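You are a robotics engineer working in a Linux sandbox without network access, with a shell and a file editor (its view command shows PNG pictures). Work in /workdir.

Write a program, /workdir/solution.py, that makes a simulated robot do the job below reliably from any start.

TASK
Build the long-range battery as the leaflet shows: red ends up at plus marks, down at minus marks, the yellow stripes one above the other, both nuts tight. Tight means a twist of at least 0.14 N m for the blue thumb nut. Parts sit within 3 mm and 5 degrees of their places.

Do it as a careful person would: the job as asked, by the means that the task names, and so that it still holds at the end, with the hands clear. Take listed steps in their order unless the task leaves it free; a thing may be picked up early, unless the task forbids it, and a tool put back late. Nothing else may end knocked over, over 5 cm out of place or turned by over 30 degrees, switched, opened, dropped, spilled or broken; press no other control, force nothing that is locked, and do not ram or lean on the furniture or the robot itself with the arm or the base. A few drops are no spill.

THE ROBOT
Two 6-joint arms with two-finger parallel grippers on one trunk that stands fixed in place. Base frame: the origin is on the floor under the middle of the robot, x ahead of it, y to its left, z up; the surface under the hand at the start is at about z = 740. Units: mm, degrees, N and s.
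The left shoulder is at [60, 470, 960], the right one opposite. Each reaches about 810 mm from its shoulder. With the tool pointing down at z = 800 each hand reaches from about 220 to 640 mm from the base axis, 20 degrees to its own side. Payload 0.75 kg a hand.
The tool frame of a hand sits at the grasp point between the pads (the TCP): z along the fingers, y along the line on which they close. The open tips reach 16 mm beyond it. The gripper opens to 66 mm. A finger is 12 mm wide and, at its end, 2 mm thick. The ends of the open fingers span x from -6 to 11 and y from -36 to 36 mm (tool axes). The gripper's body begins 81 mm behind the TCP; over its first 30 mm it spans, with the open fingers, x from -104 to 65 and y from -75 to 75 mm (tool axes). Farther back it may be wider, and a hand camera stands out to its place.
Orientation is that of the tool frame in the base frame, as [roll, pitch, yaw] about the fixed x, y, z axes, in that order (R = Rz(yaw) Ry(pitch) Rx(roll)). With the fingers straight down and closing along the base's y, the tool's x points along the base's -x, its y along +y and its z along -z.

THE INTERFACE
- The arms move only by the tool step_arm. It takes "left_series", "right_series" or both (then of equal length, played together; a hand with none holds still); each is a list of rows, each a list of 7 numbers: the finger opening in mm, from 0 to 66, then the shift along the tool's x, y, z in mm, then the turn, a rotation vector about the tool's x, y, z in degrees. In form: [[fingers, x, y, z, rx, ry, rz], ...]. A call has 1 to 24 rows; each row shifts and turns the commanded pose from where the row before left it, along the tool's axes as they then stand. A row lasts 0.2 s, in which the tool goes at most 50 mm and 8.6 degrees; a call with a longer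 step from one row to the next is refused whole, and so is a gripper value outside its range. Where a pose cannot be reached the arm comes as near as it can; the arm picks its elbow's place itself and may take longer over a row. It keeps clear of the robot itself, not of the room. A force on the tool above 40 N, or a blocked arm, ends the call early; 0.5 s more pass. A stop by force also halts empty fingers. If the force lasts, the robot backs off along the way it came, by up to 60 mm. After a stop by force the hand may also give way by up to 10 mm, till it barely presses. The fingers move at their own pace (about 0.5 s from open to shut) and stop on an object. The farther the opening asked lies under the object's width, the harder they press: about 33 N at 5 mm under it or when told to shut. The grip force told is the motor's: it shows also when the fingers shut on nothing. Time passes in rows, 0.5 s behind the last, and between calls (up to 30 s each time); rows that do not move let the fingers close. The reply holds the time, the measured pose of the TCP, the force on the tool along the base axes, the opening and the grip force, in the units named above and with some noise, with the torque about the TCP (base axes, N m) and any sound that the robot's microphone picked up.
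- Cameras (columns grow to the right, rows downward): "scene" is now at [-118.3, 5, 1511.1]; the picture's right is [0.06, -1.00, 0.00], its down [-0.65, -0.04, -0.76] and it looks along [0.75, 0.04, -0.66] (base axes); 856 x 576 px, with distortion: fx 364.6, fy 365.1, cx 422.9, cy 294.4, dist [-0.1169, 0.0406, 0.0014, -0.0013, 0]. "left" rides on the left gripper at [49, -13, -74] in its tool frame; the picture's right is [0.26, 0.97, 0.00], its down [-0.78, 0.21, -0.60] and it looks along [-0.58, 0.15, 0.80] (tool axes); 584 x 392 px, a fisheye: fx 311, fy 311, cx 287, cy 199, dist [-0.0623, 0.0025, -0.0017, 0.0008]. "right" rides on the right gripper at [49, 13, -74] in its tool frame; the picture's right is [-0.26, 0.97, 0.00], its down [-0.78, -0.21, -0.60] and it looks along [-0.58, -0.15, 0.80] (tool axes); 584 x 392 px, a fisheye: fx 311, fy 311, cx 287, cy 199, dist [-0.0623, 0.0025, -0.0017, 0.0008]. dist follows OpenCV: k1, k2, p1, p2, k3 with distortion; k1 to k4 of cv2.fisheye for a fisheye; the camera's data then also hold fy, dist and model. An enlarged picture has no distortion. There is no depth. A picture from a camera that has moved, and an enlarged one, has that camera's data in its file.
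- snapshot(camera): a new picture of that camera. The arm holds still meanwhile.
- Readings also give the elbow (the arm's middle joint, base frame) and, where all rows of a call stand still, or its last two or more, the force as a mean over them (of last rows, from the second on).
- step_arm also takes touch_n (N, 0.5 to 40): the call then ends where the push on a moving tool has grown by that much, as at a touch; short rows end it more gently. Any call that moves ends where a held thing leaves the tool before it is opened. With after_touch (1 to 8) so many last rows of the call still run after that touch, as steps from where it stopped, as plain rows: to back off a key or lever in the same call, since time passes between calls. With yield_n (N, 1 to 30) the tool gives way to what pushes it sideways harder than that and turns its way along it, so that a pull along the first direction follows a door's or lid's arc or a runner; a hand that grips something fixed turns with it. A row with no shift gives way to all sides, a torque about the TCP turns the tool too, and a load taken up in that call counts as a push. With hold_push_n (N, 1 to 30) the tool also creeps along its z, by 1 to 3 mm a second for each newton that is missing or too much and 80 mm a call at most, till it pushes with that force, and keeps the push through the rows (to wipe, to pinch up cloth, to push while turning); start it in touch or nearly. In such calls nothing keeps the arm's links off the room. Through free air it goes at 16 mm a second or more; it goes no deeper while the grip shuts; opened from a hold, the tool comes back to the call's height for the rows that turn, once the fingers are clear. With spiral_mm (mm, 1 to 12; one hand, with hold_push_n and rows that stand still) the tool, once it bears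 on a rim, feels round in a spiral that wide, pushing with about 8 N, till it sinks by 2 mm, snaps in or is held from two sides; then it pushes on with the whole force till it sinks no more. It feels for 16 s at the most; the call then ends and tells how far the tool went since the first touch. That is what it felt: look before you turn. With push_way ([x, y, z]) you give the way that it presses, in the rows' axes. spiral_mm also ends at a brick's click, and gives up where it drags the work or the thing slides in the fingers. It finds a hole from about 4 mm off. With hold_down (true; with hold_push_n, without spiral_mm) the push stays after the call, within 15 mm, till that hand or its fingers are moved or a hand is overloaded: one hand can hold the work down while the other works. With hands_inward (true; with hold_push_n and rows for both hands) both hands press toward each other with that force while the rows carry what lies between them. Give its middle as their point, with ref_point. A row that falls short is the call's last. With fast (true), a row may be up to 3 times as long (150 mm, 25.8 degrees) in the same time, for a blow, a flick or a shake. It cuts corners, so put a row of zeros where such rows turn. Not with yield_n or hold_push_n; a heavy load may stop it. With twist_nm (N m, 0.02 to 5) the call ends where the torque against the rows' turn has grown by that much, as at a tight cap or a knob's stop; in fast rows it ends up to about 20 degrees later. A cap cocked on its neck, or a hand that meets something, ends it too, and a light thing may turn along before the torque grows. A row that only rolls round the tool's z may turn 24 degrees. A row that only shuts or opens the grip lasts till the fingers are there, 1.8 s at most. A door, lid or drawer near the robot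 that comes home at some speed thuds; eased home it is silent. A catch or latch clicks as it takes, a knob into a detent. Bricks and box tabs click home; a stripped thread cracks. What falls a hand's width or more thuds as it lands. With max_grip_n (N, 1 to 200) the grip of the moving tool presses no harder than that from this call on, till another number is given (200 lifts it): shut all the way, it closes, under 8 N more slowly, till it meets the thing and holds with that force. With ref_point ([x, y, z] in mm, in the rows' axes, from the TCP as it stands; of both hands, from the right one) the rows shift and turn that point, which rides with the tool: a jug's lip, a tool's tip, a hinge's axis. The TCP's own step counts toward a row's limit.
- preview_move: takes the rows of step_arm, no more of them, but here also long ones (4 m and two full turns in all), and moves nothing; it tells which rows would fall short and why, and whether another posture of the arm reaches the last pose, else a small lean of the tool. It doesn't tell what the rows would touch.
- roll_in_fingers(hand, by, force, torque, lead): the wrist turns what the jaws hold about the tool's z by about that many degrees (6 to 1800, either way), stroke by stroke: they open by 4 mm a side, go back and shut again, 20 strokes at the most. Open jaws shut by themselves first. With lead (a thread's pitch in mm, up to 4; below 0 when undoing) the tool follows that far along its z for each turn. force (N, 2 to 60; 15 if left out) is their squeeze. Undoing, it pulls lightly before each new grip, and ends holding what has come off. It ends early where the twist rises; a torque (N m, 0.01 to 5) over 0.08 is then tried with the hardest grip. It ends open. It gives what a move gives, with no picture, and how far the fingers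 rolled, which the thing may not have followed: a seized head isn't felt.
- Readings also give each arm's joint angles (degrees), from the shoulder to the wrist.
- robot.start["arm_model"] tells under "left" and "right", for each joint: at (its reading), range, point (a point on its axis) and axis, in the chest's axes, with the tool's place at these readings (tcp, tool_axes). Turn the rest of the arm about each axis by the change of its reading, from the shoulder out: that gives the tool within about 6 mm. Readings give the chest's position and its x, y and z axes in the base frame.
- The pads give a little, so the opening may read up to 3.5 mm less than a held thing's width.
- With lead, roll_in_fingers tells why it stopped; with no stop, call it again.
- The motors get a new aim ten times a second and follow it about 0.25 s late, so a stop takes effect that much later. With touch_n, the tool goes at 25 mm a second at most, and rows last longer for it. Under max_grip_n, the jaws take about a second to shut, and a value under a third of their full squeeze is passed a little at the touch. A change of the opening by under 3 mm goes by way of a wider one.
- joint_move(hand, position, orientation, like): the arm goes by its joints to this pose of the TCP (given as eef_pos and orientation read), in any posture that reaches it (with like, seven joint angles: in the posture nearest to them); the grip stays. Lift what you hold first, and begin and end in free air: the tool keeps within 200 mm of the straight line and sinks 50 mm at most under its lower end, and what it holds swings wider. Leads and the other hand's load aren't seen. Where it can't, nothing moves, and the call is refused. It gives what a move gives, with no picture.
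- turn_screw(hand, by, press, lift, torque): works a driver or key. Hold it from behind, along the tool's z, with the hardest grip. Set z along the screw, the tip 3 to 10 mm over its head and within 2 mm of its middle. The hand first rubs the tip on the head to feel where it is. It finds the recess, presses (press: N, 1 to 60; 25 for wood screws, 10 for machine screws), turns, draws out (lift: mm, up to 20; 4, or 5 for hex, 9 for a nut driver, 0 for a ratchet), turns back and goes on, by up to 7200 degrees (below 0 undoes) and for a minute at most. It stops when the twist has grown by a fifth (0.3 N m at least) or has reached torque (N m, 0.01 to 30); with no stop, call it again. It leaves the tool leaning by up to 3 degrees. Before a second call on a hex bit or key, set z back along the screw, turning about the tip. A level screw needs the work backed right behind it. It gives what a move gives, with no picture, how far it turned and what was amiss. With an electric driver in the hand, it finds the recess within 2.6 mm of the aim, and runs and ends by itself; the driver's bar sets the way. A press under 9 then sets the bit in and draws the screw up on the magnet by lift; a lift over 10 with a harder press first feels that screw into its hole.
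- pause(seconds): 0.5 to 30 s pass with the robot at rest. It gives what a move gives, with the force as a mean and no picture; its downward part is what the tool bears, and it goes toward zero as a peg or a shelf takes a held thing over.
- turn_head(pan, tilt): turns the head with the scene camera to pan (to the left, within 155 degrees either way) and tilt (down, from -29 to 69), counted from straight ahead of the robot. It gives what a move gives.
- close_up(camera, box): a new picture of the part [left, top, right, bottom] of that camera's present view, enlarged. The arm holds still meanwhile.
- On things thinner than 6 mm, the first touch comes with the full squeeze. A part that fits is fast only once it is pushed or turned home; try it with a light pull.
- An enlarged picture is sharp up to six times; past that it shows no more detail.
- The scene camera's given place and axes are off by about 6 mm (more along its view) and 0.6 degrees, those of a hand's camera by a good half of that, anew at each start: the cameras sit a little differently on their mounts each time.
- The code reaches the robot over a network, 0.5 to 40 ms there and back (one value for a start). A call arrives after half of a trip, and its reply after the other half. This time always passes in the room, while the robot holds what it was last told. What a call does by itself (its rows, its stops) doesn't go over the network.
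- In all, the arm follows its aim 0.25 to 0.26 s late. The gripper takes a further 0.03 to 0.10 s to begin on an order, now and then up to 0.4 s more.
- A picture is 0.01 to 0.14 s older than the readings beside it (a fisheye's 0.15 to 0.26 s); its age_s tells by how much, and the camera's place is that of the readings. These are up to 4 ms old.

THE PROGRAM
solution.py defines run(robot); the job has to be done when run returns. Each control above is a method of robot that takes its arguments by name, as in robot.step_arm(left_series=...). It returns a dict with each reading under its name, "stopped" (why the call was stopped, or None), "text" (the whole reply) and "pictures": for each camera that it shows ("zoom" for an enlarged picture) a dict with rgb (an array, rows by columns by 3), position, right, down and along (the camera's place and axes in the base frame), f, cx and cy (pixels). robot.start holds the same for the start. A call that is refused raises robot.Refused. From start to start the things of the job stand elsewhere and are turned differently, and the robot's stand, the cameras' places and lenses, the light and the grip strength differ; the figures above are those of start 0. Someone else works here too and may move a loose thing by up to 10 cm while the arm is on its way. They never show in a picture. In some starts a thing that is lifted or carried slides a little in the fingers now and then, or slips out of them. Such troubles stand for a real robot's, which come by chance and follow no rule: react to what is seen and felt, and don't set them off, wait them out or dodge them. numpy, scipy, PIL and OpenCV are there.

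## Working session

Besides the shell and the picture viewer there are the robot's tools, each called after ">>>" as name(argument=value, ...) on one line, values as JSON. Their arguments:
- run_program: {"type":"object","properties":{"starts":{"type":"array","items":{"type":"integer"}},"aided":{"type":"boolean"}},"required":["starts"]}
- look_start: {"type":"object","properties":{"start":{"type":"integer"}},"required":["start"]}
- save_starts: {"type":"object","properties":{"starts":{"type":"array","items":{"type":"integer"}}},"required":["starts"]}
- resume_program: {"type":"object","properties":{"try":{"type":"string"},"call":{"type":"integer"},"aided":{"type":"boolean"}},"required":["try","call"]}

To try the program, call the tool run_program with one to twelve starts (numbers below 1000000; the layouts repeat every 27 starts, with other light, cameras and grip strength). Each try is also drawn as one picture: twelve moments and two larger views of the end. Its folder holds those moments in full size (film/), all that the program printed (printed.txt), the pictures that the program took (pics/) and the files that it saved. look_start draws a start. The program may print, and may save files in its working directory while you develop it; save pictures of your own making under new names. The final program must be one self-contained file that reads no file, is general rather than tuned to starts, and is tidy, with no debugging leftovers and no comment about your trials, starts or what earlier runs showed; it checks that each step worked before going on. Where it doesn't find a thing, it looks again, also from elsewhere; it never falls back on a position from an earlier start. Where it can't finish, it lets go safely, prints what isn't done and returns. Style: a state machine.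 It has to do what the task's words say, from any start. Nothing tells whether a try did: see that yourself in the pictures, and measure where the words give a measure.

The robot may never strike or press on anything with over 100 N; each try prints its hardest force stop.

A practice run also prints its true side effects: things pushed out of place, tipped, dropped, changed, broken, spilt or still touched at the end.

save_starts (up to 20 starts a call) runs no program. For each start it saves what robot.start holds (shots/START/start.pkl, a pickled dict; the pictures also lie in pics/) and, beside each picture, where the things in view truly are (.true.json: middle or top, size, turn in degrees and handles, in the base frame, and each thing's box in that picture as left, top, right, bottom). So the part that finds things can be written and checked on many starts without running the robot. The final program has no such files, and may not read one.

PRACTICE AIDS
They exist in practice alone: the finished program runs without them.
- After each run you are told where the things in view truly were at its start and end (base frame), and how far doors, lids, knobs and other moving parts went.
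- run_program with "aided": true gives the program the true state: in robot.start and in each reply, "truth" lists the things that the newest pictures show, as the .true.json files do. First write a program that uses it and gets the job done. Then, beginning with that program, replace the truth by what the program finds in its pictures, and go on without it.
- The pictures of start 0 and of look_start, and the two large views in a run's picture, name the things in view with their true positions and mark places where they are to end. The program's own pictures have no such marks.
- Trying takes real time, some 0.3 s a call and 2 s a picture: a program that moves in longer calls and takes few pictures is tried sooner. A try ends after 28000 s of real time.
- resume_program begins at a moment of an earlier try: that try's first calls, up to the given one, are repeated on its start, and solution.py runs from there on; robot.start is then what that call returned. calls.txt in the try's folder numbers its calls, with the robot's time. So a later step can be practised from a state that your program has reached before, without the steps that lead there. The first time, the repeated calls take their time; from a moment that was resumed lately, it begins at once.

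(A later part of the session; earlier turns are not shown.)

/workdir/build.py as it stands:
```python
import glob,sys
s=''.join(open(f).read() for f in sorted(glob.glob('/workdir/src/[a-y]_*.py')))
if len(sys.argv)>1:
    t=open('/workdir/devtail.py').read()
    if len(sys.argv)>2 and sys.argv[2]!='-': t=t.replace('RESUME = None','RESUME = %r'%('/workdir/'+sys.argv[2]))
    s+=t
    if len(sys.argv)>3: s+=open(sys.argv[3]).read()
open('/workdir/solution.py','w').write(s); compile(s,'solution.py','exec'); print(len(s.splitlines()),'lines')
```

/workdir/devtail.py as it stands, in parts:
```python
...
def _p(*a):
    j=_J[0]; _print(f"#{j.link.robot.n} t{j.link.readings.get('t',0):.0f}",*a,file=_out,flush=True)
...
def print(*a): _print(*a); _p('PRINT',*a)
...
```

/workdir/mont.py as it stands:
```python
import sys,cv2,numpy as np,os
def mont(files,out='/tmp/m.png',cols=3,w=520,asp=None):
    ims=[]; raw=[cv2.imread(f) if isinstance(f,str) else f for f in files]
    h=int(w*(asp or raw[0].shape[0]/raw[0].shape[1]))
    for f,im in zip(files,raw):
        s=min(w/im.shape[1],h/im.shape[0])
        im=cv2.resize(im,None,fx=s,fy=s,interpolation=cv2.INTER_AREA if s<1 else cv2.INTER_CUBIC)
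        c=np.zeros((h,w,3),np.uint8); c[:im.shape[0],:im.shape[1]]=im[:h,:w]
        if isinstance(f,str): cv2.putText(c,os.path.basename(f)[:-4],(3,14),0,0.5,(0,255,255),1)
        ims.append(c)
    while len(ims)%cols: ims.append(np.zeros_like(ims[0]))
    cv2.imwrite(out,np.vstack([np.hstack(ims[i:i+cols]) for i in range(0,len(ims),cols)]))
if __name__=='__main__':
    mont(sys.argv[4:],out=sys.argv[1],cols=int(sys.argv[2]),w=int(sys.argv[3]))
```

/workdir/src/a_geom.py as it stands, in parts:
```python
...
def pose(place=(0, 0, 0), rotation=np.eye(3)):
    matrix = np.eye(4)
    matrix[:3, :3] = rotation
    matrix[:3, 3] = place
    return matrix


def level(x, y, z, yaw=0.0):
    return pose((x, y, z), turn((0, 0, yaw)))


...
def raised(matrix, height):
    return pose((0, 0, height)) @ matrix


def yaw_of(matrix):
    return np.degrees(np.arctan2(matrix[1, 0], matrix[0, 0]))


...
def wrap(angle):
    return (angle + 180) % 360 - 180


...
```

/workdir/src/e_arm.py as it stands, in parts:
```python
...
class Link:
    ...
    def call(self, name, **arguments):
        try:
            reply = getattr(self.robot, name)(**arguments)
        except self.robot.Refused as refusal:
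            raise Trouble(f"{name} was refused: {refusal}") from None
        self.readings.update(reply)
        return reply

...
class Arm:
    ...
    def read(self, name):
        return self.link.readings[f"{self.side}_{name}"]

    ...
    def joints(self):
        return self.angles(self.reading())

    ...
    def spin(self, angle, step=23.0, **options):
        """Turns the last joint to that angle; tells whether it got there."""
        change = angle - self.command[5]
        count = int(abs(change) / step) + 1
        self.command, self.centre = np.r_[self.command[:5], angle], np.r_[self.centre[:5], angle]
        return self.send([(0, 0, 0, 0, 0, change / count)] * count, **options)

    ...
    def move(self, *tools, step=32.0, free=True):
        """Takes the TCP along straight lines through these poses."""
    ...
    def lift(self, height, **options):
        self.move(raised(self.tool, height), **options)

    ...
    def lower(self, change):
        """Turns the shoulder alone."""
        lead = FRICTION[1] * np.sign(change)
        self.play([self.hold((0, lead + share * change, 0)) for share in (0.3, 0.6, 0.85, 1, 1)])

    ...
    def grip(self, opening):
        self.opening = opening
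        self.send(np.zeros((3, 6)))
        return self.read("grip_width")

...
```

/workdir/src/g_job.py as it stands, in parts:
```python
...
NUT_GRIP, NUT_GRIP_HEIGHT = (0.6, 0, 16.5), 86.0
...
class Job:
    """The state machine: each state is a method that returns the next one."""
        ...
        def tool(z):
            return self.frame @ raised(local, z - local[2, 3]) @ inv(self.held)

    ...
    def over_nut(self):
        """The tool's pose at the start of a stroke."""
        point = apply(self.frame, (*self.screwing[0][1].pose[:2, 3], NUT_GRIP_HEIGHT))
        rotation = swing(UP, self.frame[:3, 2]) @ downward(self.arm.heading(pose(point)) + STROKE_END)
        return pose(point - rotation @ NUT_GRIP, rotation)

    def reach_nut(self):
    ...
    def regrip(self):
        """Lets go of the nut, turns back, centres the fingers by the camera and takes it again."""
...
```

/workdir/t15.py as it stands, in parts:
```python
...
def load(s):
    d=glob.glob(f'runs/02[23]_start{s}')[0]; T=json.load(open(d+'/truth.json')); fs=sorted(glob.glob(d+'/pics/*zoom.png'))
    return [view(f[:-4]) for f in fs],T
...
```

```bash
cd /workdir && python3 - <<'E'
import pickle,numpy as np,collections
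def L(p):
    f=open(p,'rb');o=[]
    while True:
        try: o.append(pickle.load(f))
        except EOFError: return o
for run in ('024','025'):
    lg=L(f'runs/{run}_start6/log.pkl')
    keys=collections.Counter(k for e in lg for k in e[3])
    print(keys)
    lines=collections.Counter(l.split(':')[0][:60] for e in lg for l in e[3]['text'].splitlines())
    print(lines)
    for side in ('left','right'):
        v=collections.defaultdict(list)
        for n,name,kw,r in lg:
            s=kw.get(side+'_series')
            if s and all(abs(x)<1e-9 for row in s for x in row[1:6]) and abs(s[-1][6])>0.1 and not r['stopped']:
                v[(s[-1][0]>0,s[-1][6]>0)].append(r[side+'_moment'][2])
        print(side,{k:(len(x),round(np.mean(x),3),round(np.std(x),3)) for k,x in v.items()})
E
```

```text
Counter({'stopped': 666, 'text': 666, 't': 530, 'left_eef_pos': 530, 'left_orientation': 530, 'left_wrist_force': 530, 'left_moment': 530, 'left_grip_width': 530, 'left_finger_force': 530, 'left_joint angles': 530, 'left_elbow': 530, 'right_eef_pos': 530, 'right_orientation': 530, 'right_wrist_force': 530, 'right_moment': 530, 'right_grip_width': 530, 'right_finger_force': 530, 'right_joint angles': 530, 'right_elbow': 530, 'chest position': 530, 'chest axes': 530, 'head pan, tilt': 530, "right joints allow a turn about the tool's z of": 251, "left joints allow a turn about the tool's z of": 230, 'left_mean force': 62, 'right_mean force': 62, '2.47 times; it has an f, cx and cy of its own': 12, '2.34 times; it has an f, cx and cy of its own': 12, '1.21 times; it has an f, cx and cy of its own': 7, '1.20 times; it has an f, cx and cy of its own': 5, '1.22 times; it has an f, cx and cy of its own': 4, '1.19 times; it has an f, cx and cy of its own': 4, '1.18 times; it has an f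, cx and cy of its own': 4, '1.33 times; it has an f, cx and cy of its own': 3, '1.28 times; it has an f, cx and cy of its own': 3, '3.04 times; it has an f, cx and cy of its own': 3, '1.46 times; it has an f, cx and cy of its own': 3, '1.67 times; it has an f, cx and cy of its own': 3, '1.38 times; it has an f, cx and cy of its own': 3, '1.17 times; it has an f, cx and cy of its own': 3, '1.41 times; it has an f, cx and cy of its own': 2, '1.29 times; it has an f, cx and cy of its own': 2, '3.06 times; it has an f, cx and cy of its own': 2, '2.91 times; it has an f, cx and cy of its own': 2, '1.40 times; it has an f, cx and cy of its own': 2, '3.05 times; it has an f, cx and cy of its own': 2, '1.55 times; it has an f, cx and cy of its own': 2, '1.12 times; it has an f, cx and cy of its own': 2, '1.34 times; it has an f, cx and cy of its own': 2, '1.13 times; it has an f, cx and cy of its own': 2, '1.14 times; it has an f, cx and cy of its own': 2, '2.20 times; it has an f, cx and cy of its own': 1, '2.21 times; it has an f, cx and cy of its own': 1, 'taken': 1, '1.25 times; it has an f, cx and cy of its own': 1, '1.30 times; it has an f, cx and cy of its own': 1, '2.78 times; it has an f, cx and cy of its own': 1, '2.96 times; it has an f, cx and cy of its own': 1, '2.25 times; it has an f, cx and cy of its own': 1, '2.52 times; it has an f, cx and cy of its own': 1, '2.26 times; it has an f, cx and cy of its own': 1, '2.76 times; it has an f, cx and cy of its own': 1, '1.42 times; it has an f, cx and cy of its own': 1, '1.63 times; it has an f, cx and cy of its own': 1, '2.55 times; it has an f, cx and cy of its own': 1, '2.92 times; it has an f, cx and cy of its own': 1, '1.72 times; it has an f, cx and cy of its own': 1, '1.45 times; it has an f, cx and cy of its own':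 1, '2.74 times; it has an f, cx and cy of its own': 1, '1.94 times; it has an f, cx and cy of its own': 1, '1.69 times; it has an f, cx and cy of its own': 1, '1.31 times; it has an f, cx and cy of its own': 1, '2.67 times; it has an f, cx and cy of its own': 1, '2.97 times; it has an f, cx and cy of its own': 1, '1.93 times; it has an f, cx and cy of its own': 1, '2.23 times; it has an f, cx and cy of its own': 1, '1.99 times; it has an f, cx and cy of its own': 1, '1.98 times; it has an f, cx and cy of its own': 1, '2.68 times; it has an f, cx and cy of its own': 1, '2.90 times; it has an f, cx and cy of its own': 1, '1.71 times; it has an f, cx and cy of its own': 1, '1.89 times; it has an f, cx and cy of its own': 1, '1.54 times; it has an f, cx and cy of its own': 1, '1.56 times; it has an f, cx and cy of its own': 1, '1.64 times; it has an f, cx and cy of its own': 1, '1.65 times; it has an f, cx and cy of its own': 1, '1.66 times; it has an f, cx and cy of its own': 1, '2.87 times; it has an f, cx and cy of its own': 1, '3.00 times; it has an f, cx and cy of its own': 1, '3.10 times; it has an f, cx and cy of its own': 1, '2.77 times; it has an f, cx and cy of its own': 1, '2.99 times; it has an f, cx and cy of its own': 1, '3.09 times; it has an f, cx and cy of its own': 1, '1.15 times; it has an f, cx and cy of its own': 1, '1.23 times; it has an f, cx and cy of its own': 1, 'stopped in row 4 (right hand)': 1, 'stopped in row 19 (left hand)': 1, '1.11 times; it has an f, cx and cy of its own': 1, 'stopped in row 15 (right hand)': 1})
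Counter({'t': 530, 'left_eef_pos': 530, 'left_orientation': 530, 'left_wrist_force': 530, 'left_moment': 530, 'left_grip_width': 530, 'left_finger_force': 530, 'left_joint angles': 530, 'left_elbow': 530, 'right_eef_pos': 530, 'right_orientation': 530, 'right_wrist_force': 530, 'right_moment': 530, 'right_grip_width': 530, 'right_finger_force': 530, 'right_joint angles': 530, 'right_elbow': 530, 'chest position': 530, 'chest axes': 530, 'head pan, tilt': 530, "right joints allow a turn about the tool's z of": 251, "left joints allow a turn about the tool's z of": 230, 'left_mean force': 62, 'right_mean force': 62, '2.47 times; it has an f, cx and cy of its own': 12, '2.34 times; it has an f, cx and cy of its own': 12, '1.21 times; it has an f, cx and cy of its own': 7, '1.20 times; it has an f, cx and cy of its own': 5, '1.22 times; it has an f, cx and cy of its own': 4, '1.19 times; it has an f, cx and cy of its own': 4, '1.18 times; it has an f, cx and cy of its own': 4, '1.33 times; it has an f, cx and cy of its own': 3, '1.28 times; it has an f, cx and cy of its own': 3, '3.04 times; it has an f, cx and cy of its own': 3, '1.46 times; it has an f, cx and cy of its own': 3, '1.67 times; it has an f, cx and cy of its own': 3, '1.38 times; it has an f, cx and cy of its own': 3, '1.17 times; it has an f, cx and cy of its own': 3, '1.41 times; it has an f, cx and cy of its own': 2, '1.29 times; it has an f, cx and cy of its own': 2, '3.06 times; it has an f, cx and cy of its own': 2, '2.91 times; it has an f, cx and cy of its own': 2, '1.40 times; it has an f, cx and cy of its own': 2, '3.05 times; it has an f, cx and cy of its own': 2, '1.55 times; it has an f, cx and cy of its own': 2, '1.12 times; it has an f, cx and cy of its own': 2, '1.34 times; it has an f, cx and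 cy of its own': 2, '1.13 times; it has an f, cx and cy of its own': 2, '1.14 times; it has an f, cx and cy of its own': 2, '2.20 times; it has an f, cx and cy of its own': 1, '2.21 times; it has an f, cx and cy of its own': 1, 'taken': 1, '1.25 times; it has an f, cx and cy of its own': 1, '1.30 times; it has an f, cx and cy of its own': 1, '2.78 times; it has an f, cx and cy of its own': 1, '2.96 times; it has an f, cx and cy of its own': 1, '2.25 times; it has an f, cx and cy of its own': 1, '2.52 times; it has an f, cx and cy of its own': 1, '2.26 times; it has an f, cx and cy of its own': 1, '2.76 times; it has an f, cx and cy of its own': 1, '1.42 times; it has an f, cx and cy of its own': 1, '1.63 times; it has an f, cx and cy of its own': 1, '2.55 times; it has an f, cx and cy of its own': 1, '2.92 times; it has an f, cx and cy of its own': 1, '1.72 times; it has an f, cx and cy of its own': 1, '1.45 times; it has an f, cx and cy of its own': 1, '2.74 times; it has an f, cx and cy of its own': 1, '1.94 times; it has an f, cx and cy of its own': 1, '1.69 times; it has an f, cx and cy of its own': 1, '1.31 times; it has an f, cx and cy of its own': 1, '2.67 times; it has an f, cx and cy of its own': 1, '2.97 times; it has an f, cx and cy of its own': 1, '1.93 times; it has an f, cx and cy of its own': 1, '2.23 times; it has an f, cx and cy of its own': 1, '1.99 times; it has an f, cx and cy of its own': 1, '1.98 times; it has an f, cx and cy of its own': 1, '2.68 times; it has an f, cx and cy of its own': 1, '2.90 times; it has an f, cx and cy of its own': 1, '1.71 times; it has an f, cx and cy of its own': 1, '1.89 times; it has an f, cx and cy of its own': 1, '1.54 times; it has an f, cx and cy of its own': 1, '1.56 times; it has an f, cx and cy of its own': 1, '1.64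 times; it has an f, cx and cy of its own': 1, '1.65 times; it has an f, cx and cy of its own': 1, '1.66 times; it has an f, cx and cy of its own': 1, '2.87 times; it has an f, cx and cy of its own': 1, '3.00 times; it has an f, cx and cy of its own': 1, '3.10 times; it has an f, cx and cy of its own': 1, '2.77 times; it has an f, cx and cy of its own': 1, '2.99 times; it has an f, cx and cy of its own': 1, '3.09 times; it has an f, cx and cy of its own': 1, '1.15 times; it has an f, cx and cy of its own': 1, '1.23 times; it has an f, cx and cy of its own': 1, 'stopped in row 4 (right hand)': 1, 'stopped in row 19 (left hand)': 1, '1.11 times; it has an f, cx and cy of its own': 1, 'stopped in row 15 (right hand)': 1})
left {(True, False): (2, np.float64(-0.05), np.float64(0.02)), (False, True): (1, np.float64(0.19), np.float64(0.0))}
right {(False, True): (14, np.float64(0.081), np.float64(0.017)), (True, False): (24, np.float64(-0.041), np.float64(0.023)), (True, True): (10, np.float64(0.065), np.float64(0.031))}
Counter({'stopped': 291, 'text': 291, 'truth': 291, 't': 168, 'left_eef_pos': 168, 'left_orientation': 168, 'left_wrist_force': 168, 'left_moment': 168, 'left_grip_width': 168, 'left_finger_force': 168, 'left_joint angles': 168, 'left_elbow': 168, 'right_eef_pos': 168, 'right_orientation': 168, 'right_wrist_force': 168, 'right_moment': 168, 'right_grip_width': 168, 'right_finger_force': 168, 'right_joint angles': 168, 'right_elbow': 168, 'chest position': 168, 'chest axes': 168, 'head pan, tilt': 168, "left joints allow a turn about the tool's z of": 163, '2.39 times; it has an f, cx and cy of its own': 101, 'left_mean force': 18, 'right_mean force': 18, '1.11 times; it has an f, cx and cy of its own': 5, '1.13 times; it has an f, cx and cy of its own': 4, '1.14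 times; it has an f, cx and cy of its own': 3, '2.47 times; it has an f, cx and cy of its own': 2, '2.34 times; it has an f, cx and cy of its own': 2, '1.09 times; it has an f, cx and cy of its own': 2, '1.12 times; it has an f, cx and cy of its own': 2, '1.16 times; it has an f, cx and cy of its own': 1, '1.15 times; it has an f, cx and cy of its own': 1})
Counter({'t': 168, 'left_eef_pos': 168, 'left_orientation': 168, 'left_wrist_force': 168, 'left_moment': 168, 'left_grip_width': 168, 'left_finger_force': 168, 'left_joint angles': 168, 'left_elbow': 168, 'right_eef_pos': 168, 'right_orientation': 168, 'right_wrist_force': 168, 'right_moment': 168, 'right_grip_width': 168, 'right_finger_force': 168, 'right_joint angles': 168, 'right_elbow': 168, 'chest position': 168, 'chest axes': 168, 'head pan, tilt': 168, "left joints allow a turn about the tool's z of": 163, '2.39 times; it has an f, cx and cy of its own': 101, 'left_mean force': 18, 'right_mean force': 18, '1.11 times; it has an f, cx and cy of its own': 5, '1.13 times; it has an f, cx and cy of its own': 4, '1.14 times; it has an f, cx and cy of its own': 3, '2.47 times; it has an f, cx and cy of its own': 2, '2.34 times; it has an f, cx and cy of its own': 2, '1.09 times; it has an f, cx and cy of its own': 2, '1.12 times; it has an f, cx and cy of its own': 2, '1.16 times; it has an f, cx and cy of its own': 1, '1.15 times; it has an f, cx and cy of its own': 1})
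left {(True, False): (16, np.float64(-0.049), np.float64(0.024)), (False, True): (78, np.float64(0.2), np.float64(0.047)), (False, False): (16, np.float64(-0.179), np.float64(0.059)), (True, True): (8, np.float64(0.066), np.float64(0.026))}
right {}
```

```bash
cd /workdir && ls runs; ls runs/025_start6 | head -60; ls runs/025_start6/pics | wc -l
```

```text
002_start0
003_start5
004_start5
005_start5
006_start32
006_start5
007_start11
007_start5
008_start5
009_start5
010_start5
011_start5
012_start5
013_start5
014_start5
015_start5
016_start5
017_start5
018_start5
019_start5
020_start5
021_start5
022_start0
022_start1
022_start2
022_start3
023_start10
023_start11
023_start12
023_start13
023_start4
023_start5
023_start6
023_start7
023_start8
023_start9
024_start6
025_start6
calls.txt
dev.txt
film
film.png
log.pkl
o005_sight_holder.jpg
o039_sight_holder.jpg
o089_sight_holder.jpg
o100_sight_holder.jpg
o105_sight_holder.jpg
o139_sight_holder.jpg
o150_sight_holder.jpg
o155_sight_holder.jpg
o159_sight_holder.jpg
o163_sight_holder.jpg
o167_sight_holder.jpg
o201_sight_holder.jpg
o205_sight_holder.jpg
o255_sight_holder.jpg
o259_sight_holder.jpg
o263_sight_holder.jpg
o267_sight_holder.jpg
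o271_sight_holder.jpg
pics
printed.txt
s0089_recover.pkl
s0091_survey.pkl
s0096_choose.pkl
s0096_reach_nut.pkl
s0139_recover.pkl
s0141_survey.pkl
s0146_choose.pkl
s0146_reach_nut.pkl
solution.py
246
```

```bash
cd /workdir && python3 mont.py /tmp/m.png 3 420 runs/025_start6/o167_sight_holder.jpg runs/025_start6/o201_sight_holder.jpg runs/025_start6/o005_sight_holder.jpg $(ls runs/025_start6/pics/*.png | sed -n '5p;12p;80p'); ls runs/025_start6/pics | head -5
```

```text
667_zoom.json
667_zoom.png
669_zoom.json
669_zoom.png
671_zoom.json
```

View /tmp/m.png

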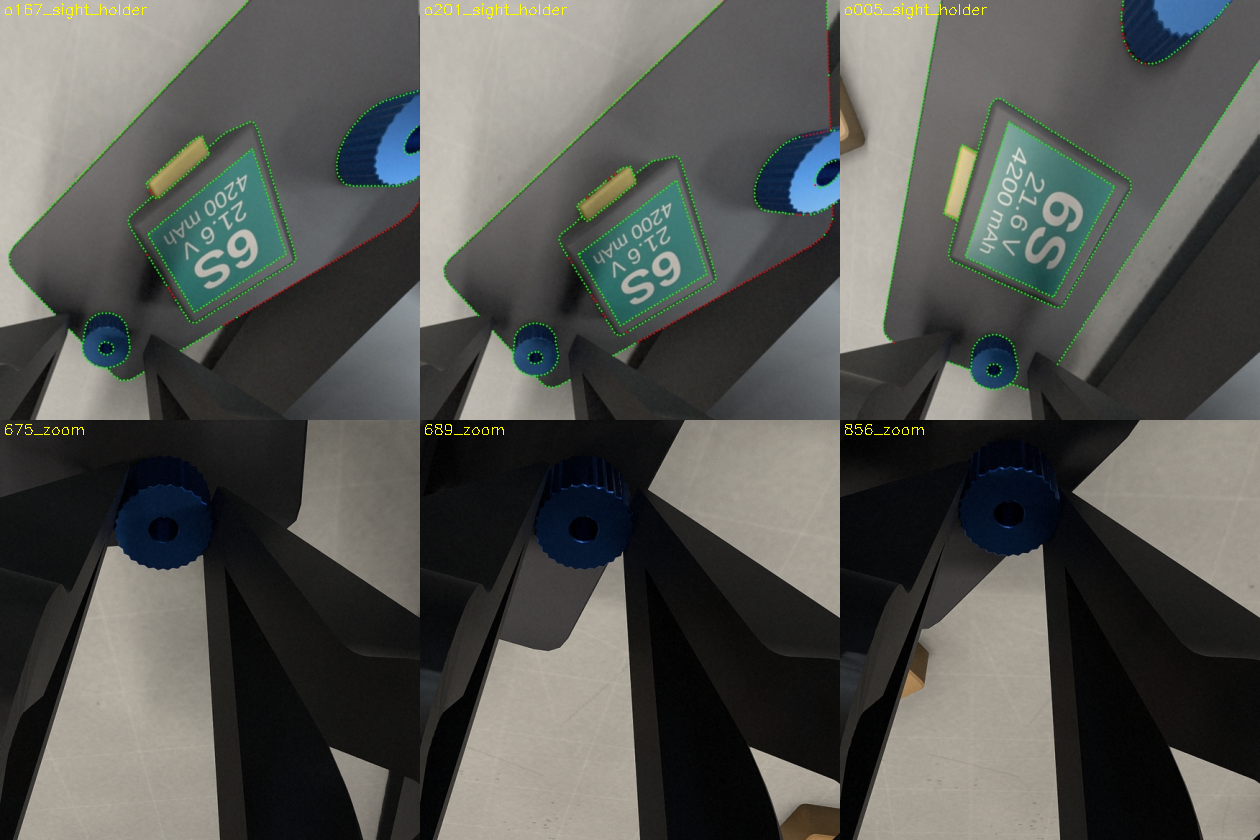

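```bash
cd /workdir && cat > x1.py <<'E'
_last={}
def _truth(job,tag):
    r=job.link.call('close_up',camera=job.arm.side,box=[230,200,390,240])
    th=r['truth']; th=th['things'] if isinstance(th,dict) and 'things' in th else th
    if isinstance(th,dict): th=[t for v in th.values() for t in (v['things'] if isinstance(v,dict) else v)]
    a=job.arm; h=[t for t in th if t['name']=='cell holder'][0]; l=[t for t in th if t['name']=='contact lid'][0]
    ns=sorted([t for t in th if t['name']=='blue thumb nut'],key=lambda t:-t['centre'][1])
    job.frame=level(h['centre'][0]+1.5,h['centre'][1]+1.3,740,h['yaw']); job.holder=job.frame
    _p(tag,f"j6 {a.joints[5]:.0f} err {a.command[5]-a.joints[5]:.2f} Mz",a.read('moment')[2],'F',a.read('wrist_force'),'g',a.read('grip_width'),f"z {a.tool[2,3]:.1f} H",h['centre'][:2],h['yaw'],'lid t',l['tilt'],'rel',[int(wrap(n['yaw']-h['yaw'])) for n in ns])
def _strokes(self,hs,n,step):
    global NUT_GRIP_HEIGHT
    a=self.arm
    for h in hs:
        NUT_GRIP_HEIGHT=h
        self.regrip(); _truth(self,f'start {h}'); y0=yaw_of(self.frame)
        for k in range(n):
            a.spin(a.command[5]+step,5); _truth(self,'fw')
            if abs(wrap(yaw_of(self.frame)-y0))>7: break
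def _tighten(self):
    global NUT_GRIP_HEIGHT
    a=self.arm
    self.regrip(); _truth(self,'before drag'); a.move(pose((35,0,0))@a.tool,step=4,free=False); _truth(self,'dragged')
    a.grip(34); a.lift(20); a.move(raised(self.over_nut(),10)); a.move(self.over_nut(),step=4)
    _strokes(self,(83,83,88),7,15)
    a.grip(34); a.lift(35,step=10); self.screwing.pop(0); NUT_GRIP_HEIGHT=86
    self.reach_nut()
    _strokes(self,(83,86,83),7,15)
    self.arm.grip(34)
    return None
Job.tighten=_tighten
Job.recover=lambda s:None
E
python3 build.py dev runs/024_start6/s0609_tighten.pkl x1.py
```

```text
1666 lines
```

>>> resume_program(try="024_start6", call=609, aided=true)

```text
start 6: the program ran to its end; ended at 1018 s after 145 calls; force stops 0; side effects: none; picture: runs/026_start6/film.png
truly, at the start (base frame, mm): cell holder middle [520.0, 78.0, 784.0], turned 178.0 degrees; teal cell middle [359.0, 95.0, 775.0], turned 127.0 degrees; teal cell middle [439.0, -115.0, 780.0], turned -54.0 degrees; teal cell middle [445.0, 155.0, 775.0], turned -176.0 degrees; teal cell middle [389.0, -47.0, 780.0], turned -54.0 degrees; teal cell middle [435.0, 361.0, 775.0], turned 20.0 degrees; teal cell middle [517.0, 217.0, 780.0], turned -92.0 degrees; contact lid middle [517.0, 482.0, 751.0], turned -5.0 degrees; blue thumb nut middle [528.0, -185.0, 747.0], turned 155.0 degrees; blue thumb nut middle [479.0, -307.0, 747.0], turned 35.0 degrees; cell rack middle [414.0, -81.0, 750.0], turned -54.0 degrees; cell rack middle [518.0, 259.0, 750.0], turned -92.0 degrees; leaflet middle [751.0, 70.0, 873.0], turned -103.0 degrees
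truly, at the end (base frame, mm): cell holder middle [263.0, -39.0, 784.0], turned 12.0 degrees; contact lid middle [263.0, -39.0, 825.0], turned 12.0 degrees; blue thumb nut middle [213.0, -40.0, 827.0], turned -156.0 degrees; blue thumb nut middle [309.0, -20.0, 827.0], turned -156.0 degrees; cell rack middle [412.0, -83.0, 750.0], turned -55.0 degrees; cell rack middle [517.0, 259.0, 750.0], turned -92.0 degrees
```

```bash
cd /workdir; grep -v "see sight" runs/026_start6/dev.txt | cut -c1-170 | head -130
```

```text
#6 t894   grip 17.5 at [269.8   7.8 842.2]
#7 t894 before drag j6 -160 err -0.31 Mz 0.0 F [1.1, -2.5, 1.8] g 17.5 z 842.2 H [274.0, -43.0] 87.0 lid t 0 rel [-92, -147]
#9 t896 dragged j6 -156 err -0.01 Mz 0.02 F [-6.6, 7.7, 2.6] g 17.5 z 842.3 H [293.0, -43.0] 73.0 lid t 0 rel [-79, -147]
#22 t909   grip 17.5 at [300.9   7.9 839.9]
#23 t909 start 83 j6 -160 err -0.31 Mz -0.02 F [1.8, -3.3, 0.6] g 17.5 z 839.9 H [293.0, -43.0] 73.0 lid t 0 rel [-79, -147]
#25 t910 fw j6 -146 err 0.61 Mz 0.14 F [1.5, -2.8, 1.6] g 17.5 z 839.8 H [293.0, -43.0] 73.0 lid t 0 rel [-93, -147]
#27 t912 fw j6 -131 err 0.82 Mz 0.17 F [2.3, -4.9, 2.3] g 17.5 z 839.8 H [293.0, -43.0] 73.0 lid t 0 rel [-108, -147]
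#29 t913 fw j6 -116 err 0.96 Mz 0.23 F [0.0, 1.2, 1.4] g 17.5 z 839.8 H [293.0, -43.0] 73.0 lid t 0 rel [-121, -147]
#31 t914 fw j6 -101 err 0.76 Mz 0.29 F [-1.9, 1.4, 0.5] g 17.5 z 839.8 H [293.0, -43.0] 73.0 lid t 0 rel [-134, -147]
#33 t916 fw j6 -86 err 1.17 Mz 0.29 F [-0.2, 0.1, -0.2] g 17.5 z 839.9 H [293.0, -43.0] 73.0 lid t 0 rel [-147, -147]
#35 t917 fw j6 -71 err 1.04 Mz 0.31 F [-1.4, 3.0, 0.1] g 17.5 z 839.9 H [287.0, -41.0] 67.0 lid t 0 rel [-155, -147]
#37 t919 fw j6 -56 err 0.85 Mz 0.21 F [1.8, -2.0, 0.2] g 17.6 z 839.9 H [287.0, -41.0] 67.0 lid t 0 rel [-161, -147]
#42 t924   grip 17.5 at [300.4  10.8 836.3]
#43 t924 start 83 j6 -160 err -0.18 Mz -0.03 F [2.0, -1.7, -0.3] g 17.5 z 836.3 H [287.0, -41.0] 67.0 lid t 0 rel [-161, -147]
#45 t926 fw j6 -146 err 0.84 Mz 0.21 F [-0.5, 2.3, -0.3] g 17.6 z 836.4 H [287.0, -41.0] 67.0 lid t 0 rel [-164, -147]
#47 t927 fw j6 -131 err 0.76 Mz 0.2 F [1.3, -1.6, -0.7] g 17.5 z 836.5 H [287.0, -41.0] 67.0 lid t 0 rel [-164, -147]
#49 t928 fw j6 -116 err 0.56 Mz 0.2 F [-0.8, -0.5, -0.3] g 17.1 z 836.6 H [287.0, -40.0] 67.0 lid t 0 rel [-164, -147]
#51 t930 fw j6 -101 err 0.86 Mz 0.29 F [0.4, -1.9, 0.5] g 17.5 z 836.6 H [281.0, -39.0] 61.0 lid t 0 rel [-166, -147]
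#53 t931 fw j6 -86 err 0.87 Mz 0.3 F [0.9, -0.4, -0.7] g 17.5 z 836.9 H [271.0, -33.0] 48.0 lid t 0 rel [-166, -147]
#70 t946   grip 17.5 at [299.   11.6 844.2]
#71 t946 start 88 j6 -160 err -0.11 Mz 0.02 F [-1.2, 0.6, 0.2] g 17.5 z 844.2 H [270.0, -32.0] 48.0 lid t 0 rel [-166, -147]
#73 t947 fw j6 -146 err 0.82 Mz 0.24 F [3.0, -6.2, 0.0] g 17.3 z 844.2 H [271.0, -33.0] 47.0 lid t 0 rel [-167, -148]
#75 t948 fw j6 -131 err 0.95 Mz 0.18 F [2.3, -4.1, 0.3] g 17.5 z 844.3 H [267.0, -29.0] 42.0 lid t 0 rel [-167, -147]
#77 t950 fw j6 -116 err 0.95 Mz 0.27 F [2.5, -3.8, -0.1] g 17.5 z 844.4 H [261.0, -23.0] 32.0 lid t 0 rel [-168, -147]
#79 t953 STATE reach_nut left
#93 t980   grip 17.5 at [217.2 -40.3 841.4]
#94 t980 start 83 j6 -160 err -0.40 Mz -0.06 F [-0.6, -1.7, -0.3] g 17.5 z 841.4 H [261.0, -23.0] 32.0 lid t 0 rel [-168, -147]
#96 t982 fw j6 -145 err 0.40 Mz 0.17 F [0.4, 0.4, 0.0] g 17.1 z 841.3 H [261.0, -23.0] 32.0 lid t 0 rel [-168, -148]
#98 t983 fw j6 -131 err 1.15 Mz 0.35 F [1.7, 1.7, 0.4] g 17.5 z 841.4 H [261.0, -23.0] 32.0 lid t 0 rel [-168, -149]
#100 t984 fw j6 -116 err 1.03 Mz 0.25 F [0.8, -1.7, -1.5] g 17.1 z 841.6 H [261.0, -26.0] 29.0 lid t 0 rel [-168, -150]
#102 t986 fw j6 -101 err 1.37 Mz 0.32 F [0.7, -2.0, -0.9] g 16.6 z 841.3 H [260.0, -26.0] 28.0 lid t 0 rel [-167, -158]
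#104 t987 fw j6 -86 err 1.00 Mz 0.28 F [-0.3, -4.3, 0.2] g 16.6 z 841.3 H [264.0, -32.0] 20.0 lid t 0 rel [-167, -165]
#117 t998   grip 17.5 at [214.4 -42.7 840.1]
#118 t998 start 86 j6 -160 err -0.21 Mz 0.04 F [0.1, 0.0, 0.7] g 17.5 z 840.1 H [262.0, -34.0] 20.0 lid t 0 rel [-167, -165]
#120 t999 fw j6 -146 err 0.99 Mz 0.29 F [1.7, 2.6, 0.2] g 17.5 z 840.1 H [263.0, -39.0] 12.0 lid t 0 rel [-167, -165]
#129 t1006   grip 17.3 at [214.5 -41.  840.5]
#130 t1006 start 83 j6 -160 err 0.08 Mz -0.05 F [-1.6, -2.4, -1.0] g 17.3 z 840.5 H [263.0, -39.0] 12.0 lid t 0 rel [-167, -165]
#132 t1008 fw j6 -146 err 1.24 Mz 0.29 F [-0.1, -0.6, 0.5] g 17.5 z 840.5 H [263.0, -39.0] 12.0 lid t 0 rel [-167, -165]
#134 t1009 fw j6 -131 err 0.53 Mz 0.11 F [0.7, 2.3, 2.3] g 17.6 z 840.5 H [263.0, -39.0] 12.0 lid t 0 rel [-167, -166]
#136 t1011 fw j6 -116 err 0.81 Mz 0.18 F [-0.9, -2.9, -0.2] g 17.3 z 841.0 H [263.0, -39.0] 12.0 lid t 0 rel [-168, -166]
#138 t1012 fw j6 -101 err 0.78 Mz 0.25 F [-1.7, -3.0, -0.2] g 17.5 z 841.0 H [263.0, -39.0] 12.0 lid t 0 rel [-168, -167]
#140 t1013 fw j6 -86 err 0.65 Mz 0.16 F [0.6, -0.6, -0.6] g 17.6 z 841.2 H [263.0, -39.0] 12.0 lid t 0 rel [-168, -167]
#142 t1015 fw j6 -71 err 0.82 Mz 0.21 F [0.4, 0.6, -0.2] g 17.3 z 840.9 H [263.0, -39.0] 12.0 lid t 0 rel [-168, -168]
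#144 t1016 fw j6 -56 err 0.59 Mz 0.25 F [0.4, 1.2, -0.2] g 17.5 z 841.1 H [263.0, -39.0] 12.0 lid t 0 rel [-168, -168]
```

```bash
cd /workdir && tail -3 runs/025_start6/calls.txt | cut -c1-200; grep -il -E "thud|crack|click" runs/*/printed.txt runs/*/calls.txt runs/*/dev.txt 2>/dev/null | head; python3 - <<'E'
import pickle,glob
for p in sorted(glob.glob('runs/*/log.pkl')):
    f=open(p,'rb')
    while True:
        try: e=pickle.load(f)
        except Exception: break
        t=[x for x in e if isinstance(x,dict) and 'text' in x]
        if t:
            for l in t[0]['text'].splitlines():
                if any(w in l.lower() for w in ('thud','crack','click','sound','heard')): print(p,e[0],l[:150])
E
cat > x2.py <<'E'
def _reach(self):
    global NUT_GRIP_HEIGHT
    a=self.arm
    _truth(self,'begin'); a.lift(30,step=10)
    NUT_GRIP_HEIGHT=86; _reach0(self)
    _strokes(self,(84,84,84),7,20)
    a.grip(34); a.lift(35,step=10); self.screwing.pop(0); NUT_GRIP_HEIGHT=86
    _reach0(self)
    _strokes(self,(84,),6,15)
    self.arm.grip(34)
_reach0=Job.reach_nut; Job.reach_nut=_reach
E
cat x1.py x2.py > x3.py; python3 build.py dev runs/025_start6/s0146_reach_nut.pkl x3.py
```

```text
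898 1095.9 s close_up
899 1097.3 s step_arm
900 1097.3 s close_up
1677 lines
```

>>> resume_program(try="025_start6", call=900, aided=true)

```text
start 6: the program crashed; ended at 1097 s after 0 calls; force stops 0; side effects: none; picture: runs/027_start6/film.png
truly, at the start (base frame, mm): cell holder middle [520.0, 78.0, 784.0], turned 178.0 degrees; teal cell middle [359.0, 95.0, 775.0], turned 127.0 degrees; teal cell middle [439.0, -115.0, 780.0], turned -54.0 degrees; teal cell middle [445.0, 155.0, 775.0], turned -176.0 degrees; teal cell middle [389.0, -47.0, 780.0], turned -54.0 degrees; teal cell middle [435.0, 361.0, 775.0], turned 20.0 degrees; teal cell middle [517.0, 217.0, 780.0], turned -92.0 degrees; contact lid middle [517.0, 482.0, 751.0], turned -5.0 degrees; blue thumb nut middle [528.0, -185.0, 747.0], turned 155.0 degrees; blue thumb nut middle [479.0, -307.0, 747.0], turned 35.0 degrees; cell rack middle [414.0, -81.0, 750.0], turned -54.0 degrees; cell rack middle [518.0, 259.0, 750.0], turned -92.0 degrees; leaflet middle [751.0, 70.0, 873.0], turned -103.0 degrees
truly, at the end (base frame, mm): cell holder middle [240.0, -26.0, 784.0], turned 56.0 degrees; teal cell middle [236.0, 7.0, 779.0], turned 90.0 degrees; teal cell middle [222.0, -14.0, 779.0], turned 177.0 degrees; contact lid middle [240.0, -26.0, 825.0], turned 56.0 degrees; blue thumb nut middle [205.0, -62.0, 827.0], turned -89.0 degrees; blue thumb nut middle [259.0, 20.0, 827.0], turned 129.0 degrees; cell rack middle [412.0, -83.0, 750.0], turned -55.0 degrees; flight stack plate middle [403.0, -698.0, 751.0], turned -87.0 degrees; cell rack middle [517.0, 259.0, 750.0], turned -92.0 degrees; blue motor arm middle [405.0, -781.0, 760.0], turned 4.0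 degrees; red motor arm middle [400.0, -853.0, 760.0], turned 2.0 degrees
Traceback (most recent call last):
  File "solution.py", line 1631, in run
    job=Job.__new__(Job); _J[0]=job; _load(job,RESUME); job.link=Link(robot)
                                     ~~~~~^^^^^^^^^^^^
  File "solution.py", line 1616, in _load
    job.__dict__.update(U(open(f,'rb')).load())
                        ~~~~~~~~~~~~~~~~~~~~^^
  File "solution.py", line 1615, in persistent_load
    return {'k':lambda:[k for k in globals().values() if isinstance(k,Kind) and k.name==i[1]][0],'c':lambda:globals()[i[1]],'j':lambda:job,'m':lambda:getattr(job,i[1])}[i[0]]()
           ~~~~~~~~~~~~~~~~~~~~~~~~~~~~~~~~~~~~~~~~~~~~~~~~~~~~~~~~~~~~~~~~~~~~~~~~~~~~~~~~~~~~~~~~~~~~~~~~~~~~~~~~~~~~~~~~~~~~~~~~~~~~~~~~~~~~~~~~~~~~~~~~~~~~~~~~~~~~~~~~~~~^^
  File "solution.py", line 1615, in <lambda>
    return {'k':lambda:[k for k in globals().values() if isinstance(k,Kind) and k.name==i[1]][0],'c':lambda:globals()[i[1]],'j':lambda:job,'m':lambda:getattr(job,i[1])}[i[0]]()
                                                                                                                                                      ~~~~~~~^^^^^^^^^^
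AttributeError: 'Job' object has no attribute '_tighten'. Did you mean: 'tighten'?
```

```bash
cd /workdir; grep -v "see sight" runs/027_start6/dev.txt | cut -c1-170 | head -130
```

```text
(no output)
```

```bash
cd /workdir && echo "Job._tighten=_tighten" >> x3.py; python3 build.py dev runs/025_start6/s0146_reach_nut.pkl x3.py
```

```text
1678 lines
```

>>> resume_program(try="025_start6", call=900, aided=true)

```text
start 6: the program ran to its end; ended at 1123 s after 30 calls; force stops 0; side effects: none; picture: runs/028_start6/film.png
truly, at the start (base frame, mm): cell holder middle [520.0, 78.0, 784.0], turned 178.0 degrees; teal cell middle [359.0, 95.0, 775.0], turned 127.0 degrees; teal cell middle [439.0, -115.0, 780.0], turned -54.0 degrees; teal cell middle [445.0, 155.0, 775.0], turned -176.0 degrees; teal cell middle [389.0, -47.0, 780.0], turned -54.0 degrees; teal cell middle [435.0, 361.0, 775.0], turned 20.0 degrees; teal cell middle [517.0, 217.0, 780.0], turned -92.0 degrees; contact lid middle [517.0, 482.0, 751.0], turned -5.0 degrees; blue thumb nut middle [528.0, -185.0, 747.0], turned 155.0 degrees; blue thumb nut middle [479.0, -307.0, 747.0], turned 35.0 degrees; cell rack middle [414.0, -81.0, 750.0], turned -54.0 degrees; cell rack middle [518.0, 259.0, 750.0], turned -92.0 degrees; leaflet middle [751.0, 70.0, 873.0], turned -103.0 degrees
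truly, at the end (base frame, mm): cell holder middle [247.0, -23.0, 784.0], turned 48.0 degrees; teal cell middle [214.0, -27.0, 779.0], turned 55.0 degrees; teal cell middle [248.0, 10.0, 779.0], turned 82.0 degrees; teal cell middle [231.0, -9.0, 779.0], turned 168.0 degrees; contact lid middle [247.0, -23.0, 825.0], turned 47.0 degrees; blue thumb nut middle [207.0, -53.0, 827.0], turned -97.0 degrees; blue thumb nut middle [273.0, 19.0, 827.0], turned 120.0 degrees; cell rack middle [412.0, -83.0, 750.0], turned -55.0 degrees; flight stack plate middle [403.0, -698.0, 751.0], turned -87.0 degrees; blue motor arm middle [405.0, -781.0, 760.0], turned 4.0 degrees; red motor arm middle [400.0, -853.0, 760.0], turned 2.0 degrees
_reach: stopped in row 5 (left hand): the held thing left the tool; the commanded pose is now the measured one
```

```bash
cd /workdir; grep -v "see sight" runs/028_start6/dev.txt | cut -c1-170 | head -130
```

```text
#2 t1098 begin j6 -137 err 136.73 Mz 0.06 F [-0.6, -1.1, -0.9] g 34.4 z 845.3 H [240.0, -26.0] 56.0 lid t 0 rel [73, -145]
#3 t1101 STATE reach_nut left
#20 t1116   grip 17.3 at [269.9  19.4 842.1]
#21 t1116 start 84 j6 -159 err -0.57 Mz -0.1 F [-0.9, 1.3, 2.8] g 17.3 z 842.1 H [244.0, -26.0] 52.0 lid t 0 rel [73, -144]
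#23 t1117 fw j6 -141 err 0.62 Mz 0.17 F [-1.0, -0.5, -0.3] g 17.3 z 842.3 H [244.0, -25.0] 52.0 lid t 0 rel [73, -145]
#25 t1119 fw j6 -120 err 0.39 Mz 0.03 F [-2.1, 0.6, 3.3] g 15.7 z 842.1 H [243.0, -23.0] 50.0 lid t 0 rel [73, -145]
#27 t1120 fw j6 -100 err 0.44 Mz 0.14 F [-5.1, 3.7, 4.4] g 12.2 z 842.4 H [244.0, -23.0] 50.0 lid t 0 rel [73, -145]
#29 t1122 fw j6 -81 err 0.53 Mz 0.07 F [-5.1, 3.7, 8.6] g 6.1 z 842.9 H [246.0, -23.0] 49.0 lid t 1 rel [73, -145]
#30 t1122 !! step_arm stopped in row 5 (left hand): the held thing left the tool; the commanded pose is now the  
#30 t1124 PRINT _reach: stopped in row 5 (left hand): the held thing left the tool; the commanded pose is now the measured one
```

```bash
cd /workdir && cat > x2.py <<'E'
def _reach(self):
    global NUT_GRIP_HEIGHT, NUT_GRIP
    a=self.arm; NUT_GRIP=(3.0,0,16.5)
    _truth(self,'begin'); a.lift(30,step=10)
    NUT_GRIP_HEIGHT=86; _reach0(self)
    _strokes(self,(85,85),6,12)
    a.grip(34); a.lift(35,step=10); self.screwing.pop(0); NUT_GRIP_HEIGHT=86
    _reach0(self)
    _strokes(self,(85,),6,12)
    self.arm.grip(34)
_reach0=Job.reach_nut; Job.reach_nut=_reach
Job._tighten=_tighten
E
cat x1.py x2.py > x3.py; python3 build.py dev runs/025_start6/s0146_reach_nut.pkl x3.py
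```

```text
1678 lines
```

>>> resume_program(try="025_start6", call=900, aided=true)

```text
start 6: the program ran to its end; ended at 1170 s after 77 calls; force stops 0; side effects: none; picture: runs/029_start6/film.png
truly, at the start (base frame, mm): cell holder middle [520.0, 78.0, 784.0], turned 178.0 degrees; teal cell middle [359.0, 95.0, 775.0], turned 127.0 degrees; teal cell middle [439.0, -115.0, 780.0], turned -54.0 degrees; teal cell middle [445.0, 155.0, 775.0], turned -176.0 degrees; teal cell middle [389.0, -47.0, 780.0], turned -54.0 degrees; teal cell middle [435.0, 361.0, 775.0], turned 20.0 degrees; teal cell middle [517.0, 217.0, 780.0], turned -92.0 degrees; contact lid middle [517.0, 482.0, 751.0], turned -5.0 degrees; blue thumb nut middle [528.0, -185.0, 747.0], turned 155.0 degrees; blue thumb nut middle [479.0, -307.0, 747.0], turned 35.0 degrees; cell rack middle [414.0, -81.0, 750.0], turned -54.0 degrees; cell rack middle [518.0, 259.0, 750.0], turned -92.0 degrees; leaflet middle [751.0, 70.0, 873.0], turned -103.0 degrees
truly, at the end (base frame, mm): cell holder middle [242.0, -24.0, 784.0], turned 54.0 degrees; teal cell middle [240.0, 9.0, 779.0], turned 88.0 degrees; teal cell middle [225.0, -11.0, 779.0], turned 174.0 degrees; contact lid middle [242.0, -24.0, 825.0], turned 53.0 degrees; blue thumb nut middle [206.0, -58.0, 827.0], turned -92.0 degrees; blue thumb nut middle [264.0, 21.0, 827.0], turned 126.0 degrees; cell rack middle [412.0, -83.0, 750.0], turned -55.0 degrees; cell rack middle [517.0, 259.0, 750.0], turned -92.0 degrees
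```

```bash
cd /workdir; grep -v "see sight" runs/029_start6/dev.txt | cut -c1-170 | head -130
```

```text
#2 t1098 begin j6 -137 err 136.73 Mz 0.06 F [-0.6, -1.1, -0.9] g 34.4 z 845.3 H [240.0, -26.0] 56.0 lid t 0 rel [73, -145]
#3 t1101 STATE reach_nut left
#12 t1110   grip 17.5 at [268.6  23.  841.2]
#13 t1110 start 85 j6 -160 err -0.44 Mz -0.14 F [0.4, -0.7, 0.1] g 17.5 z 841.2 H [244.0, -26.0] 53.0 lid t 0 rel [73, -145]
#15 t1111 fw j6 -149 err 1.01 Mz 0.31 F [1.3, -0.9, 0.2] g 17.5 z 841.1 H [244.0, -26.0] 53.0 lid t 0 rel [72, -145]
#17 t1112 fw j6 -136 err 0.36 Mz 0.17 F [-0.9, 2.8, 0.2] g 17.6 z 841.1 H [244.0, -26.0] 53.0 lid t 0 rel [72, -145]
#19 t1113 fw j6 -124 err 0.44 Mz 0.21 F [-1.6, 5.7, 0.1] g 17.3 z 841.3 H [244.0, -26.0] 53.0 lid t 0 rel [73, -145]
#21 t1114 fw j6 -113 err 0.55 Mz 0.25 F [2.9, -1.8, -0.3] g 17.5 z 841.3 H [244.0, -26.0] 53.0 lid t 0 rel [72, -145]
#23 t1116 fw j6 -101 err 0.59 Mz 0.24 F [1.5, 0.9, 0.3] g 17.5 z 841.4 H [243.0, -26.0] 53.0 lid t 1 rel [72, -145]
#25 t1117 fw j6 -89 err 0.58 Mz 0.23 F [3.1, -0.7, -0.9] g 17.1 z 841.8 H [243.0, -25.0] 53.0 lid t 1 rel [72, -145]
#30 t1122   grip 17.5 at [266.1  23.6 841.9]
#31 t1122 start 85 j6 -160 err -0.12 Mz -0.06 F [-0.7, 3.4, -0.4] g 17.5 z 841.9 H [242.0, -24.0] 54.0 lid t 0 rel [73, -145]
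#33 t1123 fw j6 -149 err 0.65 Mz 0.28 F [0.0, -2.2, 0.0] g 17.6 z 841.9 H [242.0, -24.0] 54.0 lid t 0 rel [73, -145]
#35 t1124 fw j6 -136 err 0.47 Mz 0.2 F [0.7, -1.3, -0.1] g 17.5 z 841.9 H [242.0, -24.0] 54.0 lid t 0 rel [73, -145]
#37 t1125 fw j6 -125 err 1.09 Mz 0.24 F [-0.9, 2.8, 0.4] g 17.3 z 841.9 H [242.0, -24.0] 54.0 lid t 0 rel [72, -145]
#39 t1126 fw j6 -113 err 0.87 Mz 0.26 F [1.1, -2.2, 1.4] g 17.5 z 841.8 H [242.0, -24.0] 54.0 lid t 0 rel [72, -145]
#41 t1128 fw j6 -101 err 0.69 Mz 0.25 F [3.5, -6.2, -0.6] g 17.6 z 842.0 H [242.0, -24.0] 54.0 lid t 0 rel [72, -145]
#43 t1129 fw j6 -88 err 0.50 Mz 0.21 F [3.0, -5.8, -1.0] g 17.5 z 842.1 H [242.0, -24.0] 54.0 lid t 0 rel [72, -145]
#45 t1132 STATE reach_nut left
#63 t1161   grip 17.6 at [207.7 -58.5 843. ]
#64 t1161 start 85 j6 -160 err -0.18 Mz 0.01 F [0.3, -0.4, -0.4] g 17.6 z 843.0 H [242.0, -24.0] 54.0 lid t 0 rel [72, -145]
#66 t1162 fw j6 -149 err 0.70 Mz 0.16 F [0.4, 0.6, 0.1] g 17.6 z 843.0 H [242.0, -24.0] 54.0 lid t 0 rel [72, -145]
#68 t1164 fw j6 -137 err 0.80 Mz 0.27 F [-1.5, -3.3, 0.3] g 17.5 z 843.0 H [242.0, -24.0] 54.0 lid t 0 rel [72, -145]
#70 t1165 fw j6 -124 err 0.33 Mz 0.2 F [-0.1, 0.9, -0.1] g 17.3 z 843.3 H [242.0, -24.0] 54.0 lid t 0 rel [72, -145]
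#72 t1166 fw j6 -113 err 0.69 Mz 0.3 F [-0.1, -1.5, 0.1] g 17.5 z 843.3 H [242.0, -24.0] 54.0 lid t 0 rel [72, -146]
#74 t1167 fw j6 -100 err 0.36 Mz 0.13 F [0.3, 1.5, 0.5] g 17.6 z 843.3 H [242.0, -24.0] 54.0 lid t 0 rel [72, -146]
#76 t1168 fw j6 -88 err 0.43 Mz 0.19 F [1.3, 2.0, 1.2] g 17.3 z 843.3 H [242.0, -24.0] 54.0 lid t 0 rel [72, -146]
```

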